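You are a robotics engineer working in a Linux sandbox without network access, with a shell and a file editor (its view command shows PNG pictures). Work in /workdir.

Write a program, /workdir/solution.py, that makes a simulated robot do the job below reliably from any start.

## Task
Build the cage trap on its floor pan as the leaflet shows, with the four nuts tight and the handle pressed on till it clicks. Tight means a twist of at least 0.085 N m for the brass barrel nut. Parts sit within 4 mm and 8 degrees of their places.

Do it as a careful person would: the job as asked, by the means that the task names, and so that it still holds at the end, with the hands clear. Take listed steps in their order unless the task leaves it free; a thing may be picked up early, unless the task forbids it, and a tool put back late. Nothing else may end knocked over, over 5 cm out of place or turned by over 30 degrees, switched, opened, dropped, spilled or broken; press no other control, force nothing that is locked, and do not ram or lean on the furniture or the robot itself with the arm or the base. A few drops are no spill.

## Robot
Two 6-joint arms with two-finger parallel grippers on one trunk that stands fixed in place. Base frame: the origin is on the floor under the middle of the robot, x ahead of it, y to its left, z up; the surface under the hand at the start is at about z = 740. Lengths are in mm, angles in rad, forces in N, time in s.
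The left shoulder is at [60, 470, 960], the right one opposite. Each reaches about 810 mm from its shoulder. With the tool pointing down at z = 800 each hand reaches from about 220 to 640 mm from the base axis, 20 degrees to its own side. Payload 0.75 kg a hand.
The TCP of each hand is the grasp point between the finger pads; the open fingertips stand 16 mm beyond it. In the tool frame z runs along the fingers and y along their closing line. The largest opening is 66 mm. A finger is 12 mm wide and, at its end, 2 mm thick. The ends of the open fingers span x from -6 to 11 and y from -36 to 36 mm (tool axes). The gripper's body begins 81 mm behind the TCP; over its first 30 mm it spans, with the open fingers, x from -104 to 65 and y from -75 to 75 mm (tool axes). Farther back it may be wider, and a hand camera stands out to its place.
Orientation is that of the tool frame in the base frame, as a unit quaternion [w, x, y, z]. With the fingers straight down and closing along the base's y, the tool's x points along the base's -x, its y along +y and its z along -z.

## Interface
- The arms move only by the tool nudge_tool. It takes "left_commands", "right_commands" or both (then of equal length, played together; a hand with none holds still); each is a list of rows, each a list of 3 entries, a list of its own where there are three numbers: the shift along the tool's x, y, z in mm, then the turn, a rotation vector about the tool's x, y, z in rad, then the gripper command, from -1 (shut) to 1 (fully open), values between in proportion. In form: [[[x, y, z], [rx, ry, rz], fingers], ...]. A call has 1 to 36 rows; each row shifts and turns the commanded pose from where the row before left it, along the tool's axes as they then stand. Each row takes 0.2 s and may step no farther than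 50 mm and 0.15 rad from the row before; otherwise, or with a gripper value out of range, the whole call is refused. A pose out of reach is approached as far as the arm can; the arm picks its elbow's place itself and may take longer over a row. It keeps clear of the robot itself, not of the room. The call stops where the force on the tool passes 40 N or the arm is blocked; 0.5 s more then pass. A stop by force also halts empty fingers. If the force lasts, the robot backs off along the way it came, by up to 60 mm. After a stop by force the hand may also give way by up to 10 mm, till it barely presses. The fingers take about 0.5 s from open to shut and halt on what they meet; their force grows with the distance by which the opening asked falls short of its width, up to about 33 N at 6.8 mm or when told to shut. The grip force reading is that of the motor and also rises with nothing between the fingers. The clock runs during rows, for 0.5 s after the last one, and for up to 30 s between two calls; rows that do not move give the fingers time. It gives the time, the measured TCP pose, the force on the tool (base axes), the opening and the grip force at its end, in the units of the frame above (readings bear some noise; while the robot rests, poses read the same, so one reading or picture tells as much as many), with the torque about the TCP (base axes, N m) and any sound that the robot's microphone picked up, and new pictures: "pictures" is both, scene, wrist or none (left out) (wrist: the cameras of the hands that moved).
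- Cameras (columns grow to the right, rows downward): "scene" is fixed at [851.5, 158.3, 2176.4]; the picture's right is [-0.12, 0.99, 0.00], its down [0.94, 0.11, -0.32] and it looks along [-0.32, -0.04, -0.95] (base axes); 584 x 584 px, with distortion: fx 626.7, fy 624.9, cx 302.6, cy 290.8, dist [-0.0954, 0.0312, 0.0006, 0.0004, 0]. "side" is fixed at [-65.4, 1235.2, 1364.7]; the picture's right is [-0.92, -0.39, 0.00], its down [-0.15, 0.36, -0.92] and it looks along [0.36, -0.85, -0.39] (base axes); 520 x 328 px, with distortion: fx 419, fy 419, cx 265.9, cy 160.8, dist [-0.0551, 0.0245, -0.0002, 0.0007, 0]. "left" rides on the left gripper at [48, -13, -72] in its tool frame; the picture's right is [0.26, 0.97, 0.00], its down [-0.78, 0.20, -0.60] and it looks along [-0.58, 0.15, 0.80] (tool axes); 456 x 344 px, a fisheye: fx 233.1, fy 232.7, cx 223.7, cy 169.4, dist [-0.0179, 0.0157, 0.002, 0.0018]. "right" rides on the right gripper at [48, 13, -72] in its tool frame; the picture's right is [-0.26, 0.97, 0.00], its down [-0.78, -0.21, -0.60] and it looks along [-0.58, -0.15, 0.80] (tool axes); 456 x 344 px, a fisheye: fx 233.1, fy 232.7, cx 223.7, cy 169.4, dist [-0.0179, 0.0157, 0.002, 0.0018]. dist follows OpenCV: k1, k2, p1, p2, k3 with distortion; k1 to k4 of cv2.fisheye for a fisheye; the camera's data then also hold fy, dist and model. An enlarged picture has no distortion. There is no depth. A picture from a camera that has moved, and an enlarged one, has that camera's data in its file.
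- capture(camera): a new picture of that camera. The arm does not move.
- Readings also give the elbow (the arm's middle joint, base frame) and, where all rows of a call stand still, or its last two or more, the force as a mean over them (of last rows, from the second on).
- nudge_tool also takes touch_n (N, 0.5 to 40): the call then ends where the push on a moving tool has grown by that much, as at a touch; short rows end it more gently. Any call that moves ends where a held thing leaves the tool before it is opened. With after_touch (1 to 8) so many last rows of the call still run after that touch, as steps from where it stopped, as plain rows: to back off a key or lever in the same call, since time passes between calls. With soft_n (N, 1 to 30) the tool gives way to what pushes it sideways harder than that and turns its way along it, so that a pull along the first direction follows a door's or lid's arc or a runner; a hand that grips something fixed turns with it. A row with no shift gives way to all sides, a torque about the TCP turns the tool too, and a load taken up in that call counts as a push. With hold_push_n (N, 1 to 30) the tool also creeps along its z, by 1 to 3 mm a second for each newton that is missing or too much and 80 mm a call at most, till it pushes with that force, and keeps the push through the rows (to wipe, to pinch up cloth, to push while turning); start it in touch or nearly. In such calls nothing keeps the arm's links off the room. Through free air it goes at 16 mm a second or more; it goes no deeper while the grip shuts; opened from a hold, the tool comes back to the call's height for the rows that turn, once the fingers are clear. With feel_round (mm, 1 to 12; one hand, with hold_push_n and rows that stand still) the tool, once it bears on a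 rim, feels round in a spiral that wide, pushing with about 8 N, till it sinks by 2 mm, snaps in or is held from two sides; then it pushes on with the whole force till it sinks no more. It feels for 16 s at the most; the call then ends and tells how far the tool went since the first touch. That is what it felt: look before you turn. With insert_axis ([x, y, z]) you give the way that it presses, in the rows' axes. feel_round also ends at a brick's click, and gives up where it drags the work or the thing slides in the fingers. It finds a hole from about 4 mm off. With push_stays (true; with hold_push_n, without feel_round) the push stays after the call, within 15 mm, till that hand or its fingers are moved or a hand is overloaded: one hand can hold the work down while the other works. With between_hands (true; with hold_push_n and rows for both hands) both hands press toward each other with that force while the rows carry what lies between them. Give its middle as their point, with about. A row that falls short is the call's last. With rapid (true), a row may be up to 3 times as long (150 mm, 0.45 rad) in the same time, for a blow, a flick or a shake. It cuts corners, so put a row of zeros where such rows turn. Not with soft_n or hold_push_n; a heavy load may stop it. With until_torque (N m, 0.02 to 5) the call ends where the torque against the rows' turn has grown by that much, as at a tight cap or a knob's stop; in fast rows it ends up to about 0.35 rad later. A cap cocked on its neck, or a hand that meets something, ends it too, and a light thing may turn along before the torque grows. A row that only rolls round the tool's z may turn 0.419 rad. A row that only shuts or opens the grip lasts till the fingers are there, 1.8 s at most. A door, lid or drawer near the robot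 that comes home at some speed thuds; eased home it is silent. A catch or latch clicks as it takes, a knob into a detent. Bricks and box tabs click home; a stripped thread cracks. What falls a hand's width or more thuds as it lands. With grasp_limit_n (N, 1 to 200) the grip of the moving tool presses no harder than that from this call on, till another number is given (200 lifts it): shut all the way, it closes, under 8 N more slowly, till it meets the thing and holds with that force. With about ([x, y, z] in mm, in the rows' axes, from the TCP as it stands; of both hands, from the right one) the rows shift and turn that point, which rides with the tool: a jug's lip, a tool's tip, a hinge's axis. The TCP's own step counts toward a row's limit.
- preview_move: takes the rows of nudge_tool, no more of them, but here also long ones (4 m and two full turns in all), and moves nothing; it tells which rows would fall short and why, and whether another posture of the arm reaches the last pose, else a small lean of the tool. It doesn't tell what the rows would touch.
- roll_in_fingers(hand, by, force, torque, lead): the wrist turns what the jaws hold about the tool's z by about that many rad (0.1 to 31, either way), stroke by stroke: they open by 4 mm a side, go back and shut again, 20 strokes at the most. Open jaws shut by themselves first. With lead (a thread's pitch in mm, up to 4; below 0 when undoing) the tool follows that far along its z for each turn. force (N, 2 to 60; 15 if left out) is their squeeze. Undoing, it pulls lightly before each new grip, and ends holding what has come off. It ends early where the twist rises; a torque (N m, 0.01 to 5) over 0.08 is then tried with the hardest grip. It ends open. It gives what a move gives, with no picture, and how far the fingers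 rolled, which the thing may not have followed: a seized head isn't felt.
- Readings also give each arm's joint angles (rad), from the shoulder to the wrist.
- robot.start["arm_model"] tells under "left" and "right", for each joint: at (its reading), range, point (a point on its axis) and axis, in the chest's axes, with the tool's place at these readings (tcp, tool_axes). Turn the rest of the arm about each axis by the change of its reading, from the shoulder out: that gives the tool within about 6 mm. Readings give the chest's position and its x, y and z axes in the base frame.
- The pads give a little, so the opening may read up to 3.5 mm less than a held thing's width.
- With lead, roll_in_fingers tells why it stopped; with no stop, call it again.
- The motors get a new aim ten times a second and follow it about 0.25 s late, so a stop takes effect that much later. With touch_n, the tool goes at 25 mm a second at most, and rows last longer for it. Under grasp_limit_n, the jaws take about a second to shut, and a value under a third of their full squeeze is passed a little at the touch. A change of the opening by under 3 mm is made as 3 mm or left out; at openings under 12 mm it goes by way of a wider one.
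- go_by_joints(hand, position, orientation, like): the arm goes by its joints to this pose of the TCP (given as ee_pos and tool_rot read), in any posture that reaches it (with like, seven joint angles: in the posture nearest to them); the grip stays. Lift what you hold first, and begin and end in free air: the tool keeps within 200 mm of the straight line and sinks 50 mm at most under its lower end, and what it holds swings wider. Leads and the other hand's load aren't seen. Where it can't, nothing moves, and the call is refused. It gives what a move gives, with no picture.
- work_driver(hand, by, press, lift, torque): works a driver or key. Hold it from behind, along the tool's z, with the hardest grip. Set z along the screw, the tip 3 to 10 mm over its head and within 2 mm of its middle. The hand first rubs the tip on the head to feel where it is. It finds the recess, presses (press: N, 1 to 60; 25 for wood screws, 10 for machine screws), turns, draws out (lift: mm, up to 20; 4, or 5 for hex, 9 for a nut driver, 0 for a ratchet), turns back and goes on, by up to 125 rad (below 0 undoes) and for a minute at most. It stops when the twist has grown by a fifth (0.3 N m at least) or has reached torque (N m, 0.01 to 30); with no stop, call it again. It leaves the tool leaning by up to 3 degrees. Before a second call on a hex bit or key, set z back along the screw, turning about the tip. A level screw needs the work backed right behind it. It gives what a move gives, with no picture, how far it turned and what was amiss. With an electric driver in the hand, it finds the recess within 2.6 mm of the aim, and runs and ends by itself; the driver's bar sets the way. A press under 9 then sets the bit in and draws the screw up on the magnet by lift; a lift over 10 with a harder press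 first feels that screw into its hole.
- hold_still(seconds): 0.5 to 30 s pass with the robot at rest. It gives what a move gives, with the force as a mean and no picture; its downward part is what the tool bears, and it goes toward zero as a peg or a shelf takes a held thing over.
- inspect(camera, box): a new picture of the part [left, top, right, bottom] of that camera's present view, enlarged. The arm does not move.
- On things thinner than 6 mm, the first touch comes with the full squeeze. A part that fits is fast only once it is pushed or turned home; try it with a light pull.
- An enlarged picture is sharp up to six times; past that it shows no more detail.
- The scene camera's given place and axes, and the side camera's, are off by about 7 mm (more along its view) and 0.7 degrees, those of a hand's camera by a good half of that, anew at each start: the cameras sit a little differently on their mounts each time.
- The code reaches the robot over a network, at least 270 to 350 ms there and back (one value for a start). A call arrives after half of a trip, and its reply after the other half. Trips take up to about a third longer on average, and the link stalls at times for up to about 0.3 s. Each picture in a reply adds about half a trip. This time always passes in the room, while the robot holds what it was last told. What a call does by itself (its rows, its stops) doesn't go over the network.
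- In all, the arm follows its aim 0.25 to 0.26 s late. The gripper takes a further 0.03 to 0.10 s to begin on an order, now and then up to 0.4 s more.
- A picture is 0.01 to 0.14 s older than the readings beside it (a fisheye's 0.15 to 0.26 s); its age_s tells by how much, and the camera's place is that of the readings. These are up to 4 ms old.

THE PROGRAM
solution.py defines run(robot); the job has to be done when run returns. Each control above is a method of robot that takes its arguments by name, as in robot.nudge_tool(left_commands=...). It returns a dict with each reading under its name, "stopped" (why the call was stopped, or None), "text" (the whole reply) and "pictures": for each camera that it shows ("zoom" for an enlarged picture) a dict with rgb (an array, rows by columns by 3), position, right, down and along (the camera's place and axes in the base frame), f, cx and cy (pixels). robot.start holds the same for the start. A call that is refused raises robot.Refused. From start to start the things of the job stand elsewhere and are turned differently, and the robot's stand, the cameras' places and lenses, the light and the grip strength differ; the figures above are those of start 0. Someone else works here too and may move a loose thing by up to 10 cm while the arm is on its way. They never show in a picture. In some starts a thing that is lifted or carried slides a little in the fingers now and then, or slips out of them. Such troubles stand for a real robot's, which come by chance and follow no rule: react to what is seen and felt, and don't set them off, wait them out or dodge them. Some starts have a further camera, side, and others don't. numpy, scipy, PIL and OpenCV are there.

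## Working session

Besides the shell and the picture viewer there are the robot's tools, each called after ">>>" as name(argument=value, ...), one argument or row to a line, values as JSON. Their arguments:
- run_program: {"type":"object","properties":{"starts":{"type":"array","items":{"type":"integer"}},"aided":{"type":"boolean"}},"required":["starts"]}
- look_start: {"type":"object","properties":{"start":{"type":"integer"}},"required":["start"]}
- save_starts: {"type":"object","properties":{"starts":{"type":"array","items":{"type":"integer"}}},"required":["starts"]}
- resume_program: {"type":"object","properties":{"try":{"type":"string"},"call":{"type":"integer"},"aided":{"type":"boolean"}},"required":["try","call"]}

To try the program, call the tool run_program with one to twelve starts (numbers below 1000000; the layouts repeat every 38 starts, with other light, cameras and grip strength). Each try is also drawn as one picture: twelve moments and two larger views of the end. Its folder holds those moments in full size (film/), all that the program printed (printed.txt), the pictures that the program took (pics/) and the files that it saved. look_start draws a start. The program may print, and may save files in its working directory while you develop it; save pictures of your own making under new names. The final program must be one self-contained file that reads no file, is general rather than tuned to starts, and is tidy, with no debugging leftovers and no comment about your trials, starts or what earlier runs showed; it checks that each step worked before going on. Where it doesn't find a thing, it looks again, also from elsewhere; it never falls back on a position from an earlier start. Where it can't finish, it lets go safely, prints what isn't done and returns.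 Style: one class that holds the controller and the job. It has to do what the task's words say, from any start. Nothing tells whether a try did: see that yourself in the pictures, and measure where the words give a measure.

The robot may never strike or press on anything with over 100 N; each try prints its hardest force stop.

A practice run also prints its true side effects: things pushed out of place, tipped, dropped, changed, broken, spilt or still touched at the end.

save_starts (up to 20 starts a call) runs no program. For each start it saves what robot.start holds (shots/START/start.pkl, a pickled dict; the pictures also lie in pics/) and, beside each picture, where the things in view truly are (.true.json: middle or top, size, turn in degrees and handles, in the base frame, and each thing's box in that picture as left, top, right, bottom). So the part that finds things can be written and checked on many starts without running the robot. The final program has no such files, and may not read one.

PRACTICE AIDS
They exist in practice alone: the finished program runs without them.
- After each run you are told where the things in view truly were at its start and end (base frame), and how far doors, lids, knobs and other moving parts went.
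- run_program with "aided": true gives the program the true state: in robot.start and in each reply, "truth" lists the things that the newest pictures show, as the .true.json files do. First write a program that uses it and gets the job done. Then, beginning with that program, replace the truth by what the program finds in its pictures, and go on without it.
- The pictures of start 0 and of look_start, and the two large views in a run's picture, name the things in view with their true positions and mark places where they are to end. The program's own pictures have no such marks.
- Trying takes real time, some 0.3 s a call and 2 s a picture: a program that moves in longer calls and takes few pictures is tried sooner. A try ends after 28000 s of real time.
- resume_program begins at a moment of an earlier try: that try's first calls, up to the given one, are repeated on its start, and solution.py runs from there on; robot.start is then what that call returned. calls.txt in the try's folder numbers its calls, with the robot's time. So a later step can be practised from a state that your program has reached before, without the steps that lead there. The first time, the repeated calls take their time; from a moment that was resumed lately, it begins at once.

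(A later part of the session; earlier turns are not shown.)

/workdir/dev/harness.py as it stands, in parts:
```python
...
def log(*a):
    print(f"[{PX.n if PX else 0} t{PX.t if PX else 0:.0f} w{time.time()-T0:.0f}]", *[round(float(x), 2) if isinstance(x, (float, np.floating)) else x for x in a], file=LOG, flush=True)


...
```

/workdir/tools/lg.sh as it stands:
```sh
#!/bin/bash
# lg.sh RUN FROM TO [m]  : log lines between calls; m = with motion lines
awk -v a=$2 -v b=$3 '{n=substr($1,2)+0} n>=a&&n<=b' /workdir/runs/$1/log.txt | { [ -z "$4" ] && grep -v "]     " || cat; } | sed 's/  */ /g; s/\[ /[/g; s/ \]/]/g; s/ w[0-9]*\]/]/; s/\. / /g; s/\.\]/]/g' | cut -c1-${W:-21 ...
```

```bash
cd /workdir; W=190 tools/lg.sh 023_start12 262 284; echo; W=190 tools/lg.sh 023_start12 545 583 m | grep -v traverse; grep "  part" runs/023_start12/log.txt | cut -c1-150
```

```text
[266 t483] observe put corner post True match 0.55 0.25 0.31 0.33 771 step [0.6 0.5 0.6 -1.2 1.3 3.1] at [-161.6 -55.3 53.1] true [-202 -56 52]
[267 t483] PLAN lever right pinch [0 0 10] z [0.05 0.5 -0.87] -> [-143.41 -245.85 0] [0.5 -0.01 -0.87] q [0.79 0.55 1.92 -0.9 0.51 -1.52] drop 0 cost 1.98 room 0 cpu 6.08
[270 t499] observe locate lever True match 0.56 0.45 0.40 0.51 163 step [3.8 -0.4 0 0.2 0.6 29.6] at [-130.3 -106.4 8] true [-171 -107 8]
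[270 t499] RECOVER RuntimeError: the lever has shifted
[274 t504] PLAN lever right pinch [0.28 -0.16 13.48] z [-0.06 0.12 -0.99] -> [-174.64 -271 0] [0.09 0.1 -0.99] q [0.61 0.51 1.85 0.07 0.7 -0.22] drop 0 cost 3.04 room 0 cpu 6.23
[276 t516] observe locate lever True match 0.64 0.56 0.61 0.40 215 step [0 0.1 -0 0.5 -0.3 -3.9] at [-130.3 -106.3 8] true [-171 -107 8]
[279 t521] shut right (14, 200) 12.1 33.1 F [2.5 2.5 5.1] [-0.08 0 0.05]

[548 t1010] observe gauge roof True match 0.76 0.76 0.75 0.75 1198 step [0.1 -0 -0.2 -0.9 -1.3 -0.9] at [-180.4 -8.8 228] true [-221 -10 228]
[549 t1014] l glide<take 3 at [-161.1 37.7 246.7] miss [1.4 1.5 2.2 -1.2 2.4 2.9] F [0 -0.3 1.9] [0.07 0.05 -0.04] o 36.0
[550 t1016] l glide<take 4 at [-167.1 22 224.9] miss [1.2 0.1 -0 -2.9 -0.9 0.2] F [1.1 -0.5 0.7] [0.1 -0.02 -0.07] o 36.0
[551 t1017] shut left (16, 200) 15.5 33.2 F [0.2 0.3 1.8] [-0.13 0.06 -0.07]
[553 t1020] r glide<back_off 5 at [-189.2 -29.5 265.3] miss [-0.6 1.3 2.2 2.7 -3 1.9] F [3.9 4.2 0.3] [0.06 -0.04 -0.03] o 29.4
[554 t1020] PLAN roof left pinch [0 33.43 12.58] z [-0.23 -0.57 -0.79] -> [0 0 108] [-0 -0.61 -0.79] q [-0.46 0.97 0.73 -0.59 1.22 -1.82] drop 0 cost 1.06 room -1 cpu 0.01
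[558 t1026] observe gauge roof True match 0.72 0.73 0.73 0.72 1451 step [-0 -0.5 -1.9 -4 -0.3 -0.3] at [1.5 3.7 147.5] true [-39 2 148]
[559 t1030] l glide<offer<put 3 at [-1.3 34.1 137.5] miss [-1.3 0.1 -2.1 4.6 5.7 1.7] F [0.5 0.2 0.1] [0.15 0.04 -0.05] o 15.5 part [-1.3 0.2 122.8]
[560 t1032] l settle<offer<put 1 at [0.8 34.5 137.1] miss [0.8 0.5 -2.5 2.5 2.5 -3.6] F [-6.8 3.2 0.1] [0.14 -0.05 0.03] o 15.5 part [0.6 0.6 122.4]
[561 t1033] l settle<offer<put 1 at [-0.7 35.1 132.3] miss [-0.7 1.1 -7.3 3.8 6.9 4.6] F [9.1 -5 0.1] [0.14 0.02 -0.01] o 15.5 part [-0.7 1.2 117.6]
[562 t1034] l settle<offer<put 1 at [0.1 33.6 141.4] miss [0 -0.3 1.8 0.7 1 3] F [0 -0.7 -0.4] [0.05 -0.04 0.06] o 15.5 part [0.1 -0.3 126.7]
[563 t1035] l glide<lower<put 2 at [-1.1 34.2 134] miss [-1.1 0.2 -1.4 -6.6 0.9 -4.9] F [2.2 -0.6 1.1] [-0.1 0.02 -0.14] o 15.5 part [-1.3 0.1 119.6]
[564 t1036] l glide<lower<put 2 at [1.2 33.6 127] miss [1.2 -0.3 -1.2 -4.6 -6.1 -1.9] F [2.2 -1.3 -0.2] [0.13 0.05 -0.05] o 15.5 part [1.2 -0.4 112.6]
[566 t1036] observe gauge roof True match 0.73 0.72 0.73 0.73 1435 step [0.4 0.2 1.5 -31.6 -1.4 6] at [1.5 -0.1 129.9] true [-39 -2 130]
[567 t1040] l put 1 at [0.1 34.1 126] miss [-1.1 0.5 -1.1 4.7 6.3 -0.3] F [-4.9 2.7 -0.4] [0.06 -0.03 0.04] o 15.5 part [0.5 -0.1 112.9]
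[568 t1041] l glide<put 3 at [-0.4 36 147.4] miss [-0.5 1.9 -2.7 -2.3 4 -4.1] F [3.3 -1.9 -0.1] [0.05 0.04 0.01] o 15.5 part [-0.2 1.7 134.4]
[568 t1041] RECOVER RuntimeError: the roof has missed its way in
[571 t1043] PLAN roof left pinch [-0.16 33.85 14.14] z [-0.01 -0.61 -0.79] -> [0 0 108] [-0 -0.58 -0.81] q [-0.47 0.99 0.67 -0.54 1.26 -1.86] drop 0 cost 1.43 room -1 cpu 0.01
[574 t1045] observe gauge roof True match 0.72 0.72 0.72 0.72 1502 step [0 0 0 -0.5 1.1 2] at [-0.1 -0.7 149.5] true [-41 -3 149]
[575 t1049] l glide<offer<put 3 at [-0.4 35 136.3] miss [-0.3 1.2 -2.9 7.2 5.3 0.8] F [9.8 -4.6 -0.1] [0.15 0.02 0.03] o 15.5 part [-0.3 1.3 121.9]
[576 t1051] l settle<offer<put 1 at [-0.2 34.4 138] miss [-0.1 0.6 -1.2 1.2 -0.2 0] F [9.3 -4.3 0.2] [0.14 0.02 -0.01] o 15.5 part [-0.1 0.6 123.8]
[577 t1052] l glide<lower<put 2 at [-0.1 33.7 131.4] miss [-0 -0.1 -0.6 -2.3 -0.1 4] F [0.7 0 -0.6] [0.13 -0.01 -0.03] o 15.5 part [0.1 -0.1 117.3]
[578 t1053] l glide<lower<put 2 at [-0.2 34.3 123.8] miss [-0.1 0.4 -1.6 0.7 -0.8 0.4] F [-1.1 1.2 -0.1] [0.05 0.04 0.01] o 15.5 part [-0.1 0.4 109.6]
[580 t1057] l glide<back_off<put 5 at [2.2 63 166.9] miss [2.2 -0.4 2.6 -5 -12.1 1.5] F [7.4 -4.6 0.4] [0.02 -0.05 0.02] o 25.7
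[582 t1057] observe put roof True match 0.76 0.75 0.76 0.76 1650 step [-0.2 0.5 0.1 -1.2 -2.3 0.3] at [-0.2 0.5 123.9] true [-41 -1 124]
[583 t1057] saved roof
[583 t1057] ===== nut [52 110 115.8]
[80 t141 w214]   part bait cup (array([-195.87,  -58.89,    0.17]), array([-0., -0.,  1.]))
[80 t141 w214]   part nut (array([-121.24, -292.33,   -0.2 ]), array([ 0., -0.,  1.]))
[80 t141 w214]   part nut (array([ -48.03, -335.99,   -0.04]), array([ 0., -0.,  1.]))
[80 t141 w214]   part nut (array([-145.25, -354.46,   -0.3 ]), array([-0.,  0.,  1.]))
[80 t141 w214]   part nut (array([-175.92, -425.15,   -0.24]), array([-0., -0.,  1.]))
[80 t141 w214]   part handle (array([-166.32, -172.07,   -0.04]), array([0., 0., 1.]))
[80 t141 w214]   part lever (array([-120.44,  -87.25,    0.2 ]), array([-0., -0.,  1.]))
```

```bash
cd /workdir; W=170 tools/lg.sh 023_start14 110 200 | grep -v "register\|  part\| part "; echo; W=170 tools/lg.sh 023_start13 100 178 | grep -v "register\|  part\| part "
```

```text
[110 t192] saved treadle
[110 t192] ===== bait cup [0 82 3]
[111 t192] PLAN bait cup right pinch [0 0 19] z [0.68 -0.17 -0.71] -> [0 82 3] [0.35 0.61 -0.71] q [0.84 1.14 0.79 0.32 0.44 -0.45] drop 0 cost 2.03 room 0 cpu 0.61
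[115 t202] observe observe bait cup False match 0.04 0.06 0.06 0.07 560 step [0 0 0 0 0 0] at [-163.4 -181 13.6] true [-127 -237 13]
[115 t202] observe locate bait cup False match 0.04 0.06 0.06 0.07 560 step [0 0 0 0 0 0] at [-163.4 -181 13.6] true [-127 -237 13]
[115 t202] RECOVER RuntimeError: the bait cup is not where it was
[133 t225] PLAN bait cup right pinch [0 0 19] z [0.71 0.08 -0.7] -> [0 82 3] [0.35 0.61 -0.71] q [0.84 1.14 0.79 0.32 0.44 -0.45] drop 0 cost 2.26 room 0 cpu 0.42
[135 t233] observe locate bait cup True match 0.81 0.81 0.81 0.83 209 step [0.8 0.5 -0.6 2.4 -0.5 0] at [-126.8 -236.9 13] true [-127 -237 13]
[138 t240] shut right (34, 12) 32.9 10.0 F [-1.2 -0.4 0.8] [0.02 -0.06 -0.03]
[143 t249] observe gauge bait cup True match 0.69 0.69 0.68 0.69 387 step [-0.2 -1 1 0.7 -10.3 -0] at [0.2 80.5 38.2] true [1 81 38]
[149 t256] observe put bait cup True match 0.72 0.72 0.72 0.72 371 step [-0 0.1 0.1 -2 -1.4 0] at [-0 82.1 16.1] true [0 82 16]
[150 t256] saved cup
[150 t256] ===== bait guard [0 52 3]
[151 t256] PLAN bait guard left pinch [23.65 0 46] z [-0.26 0 -0.97] -> [0 52 3] [0.26 -0 -0.97] q [-0.83 0.88 1.01 0.22 1.06 2.24] drop 0 cost 1.19 room 0 cpu 0.04
[153 t263] observe locate bait guard True match 0.62 0.63 0.62 0.64 200 step [-1.1 0.8 -0.1 -73.5 0 2.9] at [-106.1 315.8 30.9] true [-105 315 31]
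[156 t268] shut left (3, 200) 1.9 33.2 F [0.6 0.8 2.6] [-0.01 -0.17 -0.02]
[162 t285] observe gauge bait guard True match 0.65 0.69 0.70 0.70 589 step [-2.2 -0.2 -0 -7.5 2.2 8.3] at [-2.8 50.2 61.2] true [-2 51 61]
[167 t292] observe gauge bait guard True match 0.73 0.71 0.73 0.72 400 step [0.4 0.3 -0.9 9.6 1.8 -0.4] at [-0.6 51.8 37.4] true [0 52 38]
[172 t298] observe put bait guard True match 0.77 0.45 0.61 0.76 448 step [-0.5 -0.7 0.4 -0.7 3.2 2.2] at [-0.5 51.3 34.4] true [0 51 34]
[173 t298] saved guard
[173 t298] ===== corner post [52 110 3]
[174 t298] PLAN lever left pinch [0.57 -51.01 12.53] z [0.13 -0.42 -0.9] -> [-137.76 16.08 0] [0.44 0 -0.9] q [-1.2 0.8 1.36 0.55 0.87 -1.52] drop 0 cost 19.27 room -0.33
[180 t318] observe observe lever True match 0.40 0.39 0.43 0.40 392 step [1.9 1.9 0.2 2.1 1.4 -117.2] at [107.2 96.9 8.2] true [107 96 8]
[180 t318] observe locate lever True match 0.40 0.39 0.43 0.40 392 step [1.9 1.9 0.2 2.1 1.4 -117.2] at [107.2 96.9 8.2] true [107 96 8]
[180 t318] RECOVER RuntimeError: the lever has shifted
[184 t326] PLAN lever left pinch [0.1 -51.43 11.26] z [0.2 -0.34 -0.92] -> [-152.03 -54.68 0] [-0.01 -0.4 -0.92] q [-0.91 0.73 1.47 -0.43 0.64 1.01] drop 0 cost 16.61 roo
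[189 t339] observe observe lever True match 0.38 0.42 0.43 0.42 387 step [0.2 0.1 0.1 0.1 -0.1 -8.2] at [107.4 97 8.2] true [107 96 8]
[189 t339] observe locate lever True match 0.38 0.42 0.43 0.42 387 step [0.2 0.1 0.1 0.1 -0.1 -8.2] at [107.4 97 8.2] true [107 96 8]
[192 t348] shut left (3, 200) 1.6 32.4 F [-5.6 2.3 3] [0 0.01 -0.03]
[197 t358] observe gauge lever True match 0.49 0.56 0.48 0.59 206 step [8.2 1.9 -1.1 -23.2 -70.5 314] at [-147.8 -30.5 20.8] true [-149 -31 22]
[198 t358] PLAN lever left pinch [-0.59 -51.42 13.94] z [-0.01 -0.4 -0.92] -> [-138.32 -57.96 0] [-0.07 -0.39 -0.92] q [-0.9 0.77 1.39 -0.45 0.73 0.96] drop 0 cost 0.99 r

[100 t174] saved treadle
[100 t174] ===== bait cup [0 82 3]
[101 t174] PLAN bait cup right pinch [0 0 19] z [0.13 -0 -0.99] -> [-174.17 -16.81 0] [0.13 0.02 -0.99] q [1.01 0.92 1.03 -0.18 1.09 -2.28] drop 0 cost 14.63 room 0 cpu 3
[103 t202] observe locate bait cup True match 0.83 0.83 0.83 0.85 277 step [0.5 -0.4 -0.5 -0.9 -2.8 0] at [-195.3 -144.4 12.6] true [-196 -144 13]
[109 t216] shut right (34, 12) 44.2 0.0 F [0.1 0.5 -2.7] [0.06 -0.09 0.08]
[109 t216] RECOVER RuntimeError: the right hand shut to 0.0 mm instead of 34 mm
[112 t218] PLAN bait cup right pinch [0 0 19] z [-0.12 0.22 -0.97] -> [-174.28 12.75 0] [0.19 0.17 -0.97] q [1.02 0.91 1.07 -0.17 0.91 0.34] drop 0 cost 14.65 room 0 cpu 
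[116 t241] observe observe bait cup False match 0.01 0.05 0.03 0.04 339 step [0 0 0 0 0 0] at [-195.3 -144.4 12.6] true [-117 -166 13]
[116 t241] observe locate bait cup False match 0.01 0.05 0.03 0.04 339 step [0 0 0 0 0 0] at [-195.3 -144.4 12.6] true [-117 -166 13]
[116 t241] RECOVER RuntimeError: the bait cup is not where it was
[134 t264] PLAN bait cup right pinch [0 0 19] z [0.51 -0.08 -0.86] -> [-117.29 33.88 0] [0.36 0.35 -0.87] q [0.97 0.94 1.08 -0.22 0.6 0.28] drop 0 cost 14.7 room 0 cpu 2.
[136 t292] observe locate bait cup True match 0.81 0.81 0.81 0.84 216 step [0.3 -0.3 -0.3 5.9 4.6 0] at [-116.9 -166.5 12.9] true [-117 -166 13]
[139 t299] shut right (34, 12) 32.5 10.4 F [-0.7 -1.5 1.1] [0.08 -0.02 0.04]
[144 t307] observe gauge bait cup True match 0.76 0.76 0.76 0.76 477 step [0.7 1 0.3 0.9 7 0] at [-116.3 33.8 27.6] true [-116 34 28]
[150 t315] observe put bait cup True match 0.81 0.81 0.81 0.81 461 step [0.8 0.8 -0.3 0.3 -0.3 0] at [-116.5 34.6 12.7] true [-116 35 13]
[151 t315] PLAN bait cup left pinch [0 0 19] z [0 0 -1] -> [0 82 3] [0 -0 -1] q [-0.64 1.17 0.52 -0 1.27 -0.54] drop 0 cost 12.02 room 0 cpu 2.88
[154 t345] observe locate bait cup True match 0.86 0.86 0.86 0.86 255 step [0.2 0.1 0 -0.1 0.2 0] at [-116.2 34.7 12.7] true [-116 35 13]
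[160 t355] shut left (34, 12) 33.0 9.8 F [-1 1.7 1.9] [0.02 0 -0.02]
[165 t366] observe gauge bait cup True match 0.79 0.79 0.79 0.79 505 step [0.2 0.1 -0 -0.1 -13 1.3] at [-2.1 83.1 34.9] true [-3 83 35]
[177 t382] observe put bait cup True match 0.83 0.83 0.83 0.83 462 step [-1.2 0.1 0.1 0.3 1.9 0] at [-1.2 82.1 16.1] true [-1 82 16]
[178 t382] saved cup
[178 t382] ===== bait guard [0 52 3]
```

```bash
cd /workdir; cat tools/nuts.py; python3 tools/nuts.py 023_start12 | cut -c1-420;  python3 tools/nuts.py 023_start14 | cut -c1-420; python3 tools/nuts.py 023_start13 | cut -c1-420;  python3 tools/nuts.py 023_start19 | cut -c1-420
```

```text
import re,sys,numpy as np
for f in sys.argv[1:]:
    print(f); s=''
    for l in open('/workdir/runs/'+f+'/log.txt'):
        m=re.match(r'\[(\d+).*?\]\s+([lr]) (\S+) (\d+) at \[(.*?)\] miss \[(.*?)\] F \[(.*?)\] \[(.*?)\] o ([\d.]+)',l)
        if '===== ' in l and s: print(s); s=''
        if k:=re.search(r'observe measure.* at \[(.*?)\] true (.*)',l): s+=' M%.1f(%s)'%(float(k[1].split()[2])-119,k[2].split()[-1].strip('].'))
        if not m: continue
        if m[3].startswith(('tighten','spin')) and float(m[9])<20: s+=' %s'%m[9]
        if m[3].startswith('wring'): s+=' <%s:%d>'%(m[9],100*float(m[8].split()[2])) if float(m[9])<20 else '\n   '
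    print(s)
023_start12
 M5.2(8) M3.6(8) M1.9(8) M0.6(8) <12.1:5> <12.1:7> <12.1:8> <12.1:7> <12.1:12> <12.1:10> <12.1:19>
    M0.5(8) <12.1:22> <12.1:28> <12.1:27> <12.4:27> <12.7:25> <12.7:13> <12.7:5>
   
 M4.9(124) M3.1(122) M1.6(121) M-0.1(119) <12.1:4> <12.1:6> <12.1:2> <12.1:5> <12.1:2> <12.1:1> <12.1:4>
    M-0.3(119) <12.4:2> <12.1:1> <12.1:12> <12.1:10> <12.1:18> <12.1:19> <12.1:25>
   
 M5.3(124) M3.7(122) M1.9(120) M1.1(119) <12.1:-1> <12.1:7> <12.1:11> <12.1:15> <12.1:12> <12.1:17> <12.1:25>
    M1.2(119) <12.1:24> <12.7:22> <12.7:16> <12.7:9> <12.7:3> <12.4:-4> <12.1:10>
   
 M5.1(124) M2.8(122) M1.1(120) M0.0(119) <12.7:3> <12.7:4> <12.7:5> <12.7:4> <12.7:4> <12.7:0> <12.7:3>
    M-0.3(119) <12.1:19> <12.1:25> <12.1:26> <12.1:26> <12.7:21> <12.7:17> <12.7:9>
   

023_start14
 M4.7(124) M3.7(122) M1.5(120) M1.0(119) <12.1:4> <12.1:12> <12.1:17> <12.1:19> <12.1:21> <12.1:28> <12.4:27>
   
 M4.9(8) M4.6(8) M1.3(8) M1.7(8) M0.6(8) M0.5(8) <12.7:8> <12.4:4> <12.1:15> <12.1:14> <12.1:17> <12.1:19> <12.1:22>
   
 M4.6(124) M2.8(122) M1.1(120) M0.1(119) <12.7:13> <12.7:8> <12.4:-1> <12.1:5> <12.1:9> <12.1:18> <12.1:17>
   
 M4.3(124) M2.9(122) M0.4(120) M1.1(119) <12.7:9> <12.7:18> <12.7:21> <12.7:14> <12.7:7> <12.7:8> <12.4:-1>
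   

023_start13
 M4.8(124) M5.1(122) M2.1(120) M0.7(119) M0.4(119) <12.2:13> <12.2:15> <12.2:22> <12.2:27> <12.2:27> <12.2:32> <12.5:22>
   
 M5.2(124) M3.0(122) M1.1(120) M0.2(119) <12.2:13> <12.2:14> <12.2:16> <12.2:20> <12.2:24> <12.2:22> <12.7:13>
   
 M4.9(124) M3.1(122) M1.4(120) M0.2(119) <12.5:-1> <12.2:8> <12.2:6> <12.2:15> <12.2:15> <12.2:15> <12.2:15>
   
 M4.5(119) M3.1(119) M1.2(119) M-0.1(119) <12.2:6> <12.2:6> <12.2:6> <12.2:12> <12.2:10> <12.2:16> <12.2:23>
    M0.0(119) <12.2:24> <12.5:17> <12.7:9> <12.7:10> <12.5:5> <12.2:-3> <12.2:11>
   

023_start19
 M5.3(124) M3.3(122) M0.8(120) M0.4(119) <12.1:11> <12.1:14> <12.1:12> <12.1:16> <12.1:16> <12.1:18> <12.1:23>
    M0.9(119) <12.1:28> <12.1:36> <12.5:25> <12.9:17> <12.9:12> <12.5:5> <12.1:5>
   
 M4.7(124) M2.7(122) M1.5(120) M0.3(119) <12.1:8> <12.1:5> <12.1:16> <12.1:19> <12.1:16> <12.1:23> <12.5:23>
   
 M5.5(119) M4.4(119) M1.4(119) M0.8(119) <12.5:11> <12.5:13> <12.5:17> <12.5:17> <12.5:26> <12.5:22> <12.9:20>
   
 M5.2(124) M3.0(122) M1.7(120) M0.1(119) <12.5:15> <12.5:15> <12.5:23> <12.9:18> <12.9:10> <12.9:5> <12.5:-2>
   
```

```bash
cd /workdir; cat > tools/slides.py <<'E'
import re,sys,glob,numpy as np
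for f in sorted(sum((glob.glob('/workdir/runs/%s*/log.txt'%a) for a in sys.argv[1:]),[])):
    out=[];n=0
    for l in open(f):
        m=re.match(r'\[(\d+) t(\d+).*observe gauge (.*?) (True|False) .* step \[(.*?)\]',l)
        if m:
            n+=1; s=np.array(m[5].split(),float)
            if np.linalg.norm(s[:3])>3 or np.linalg.norm(s[3:])>70 or m[4]=='False': out.append(f"{m[1]}:{m[3].split()[-1]} {np.linalg.norm(s[:3]):.0f}/{np.linalg.norm(s[3:]):.0f}"+('' if m[4]=='True' else '!'))
    print(f.split('/')[-2],n,'; '.join(out))
E
python3 tools/slides.py 017 019 020 023
```

```text
017_start0 0 
017_start15 0 
017_start6 0 
017_start7 0 
019_start0 4 
019_start1 89 125:guard 2/77; 256:post 4/9; 363:panel 6/11; 401:roof 4/72; 484:nut 6/25; 793:handle 3/16; 888:lever 4/48; 893:lever 1/95; 903:lever 0/0!; 947:lever 4/29; 951:lever 4/22; 993:lever 0/0!; 1004:lever 2/159; 1009:lever 2/71
019_start13 20 265:post 3/26
019_start7 17 
020_start0 90 281:post 3/7; 924:handle 3/14
020_start10 4 
020_start13 30 227:post 4/149; 330:post 0/0!; 339:post 0/0!; 349:post 0/0!; 365:post 0/0!; 376:post 0/0!; 385:post 0/0!; 395:post 0/0!; 406:post 0/0!; 415:post 0/0!; 424:post 0/0!; 434:post 0/0!; 448:post 0/0!; 460:post 0/0!; 472:post 0/0!; 484:post 0/0!
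020_start7 77 194:post 6/201; 262:post 18/212; 324:panel 6/4; 479:nut 5/55; 610:nut 2/74; 617:nut 2/71; 832:shutter 7/98; 836:shutter 7/95; 840:shutter 7/93; 844:shutter 6/88; 848:shutter 6/76; 852:shutter 6/77; 862:shutter 6/89; 873:shutter 3/34; 877:shutter 6/79; 881:shutter 6/85; 885:shutter 6/84; 889:shutter 5/70; 893:shutter 5/70; 966:shutter 4/61; 970:shutter 4/62; 974:shutter 4/58; 978:shutter 4/61; 982:shutter 4/31; 986:shutter 3/72; 990:shutter 4/58
023_start12 53 233:guard 4/7
023_start13 53 404:panel 7/74; 537:nut 4/22; 543:nut 3/19; 848:handle 4/23
023_start14 42 197:lever 8/323; 408:panel 3/23; 778:lever 1/71; 834:shutter 3/8
023_start19 40 137:guard 3/5; 743:lever 4/51
```

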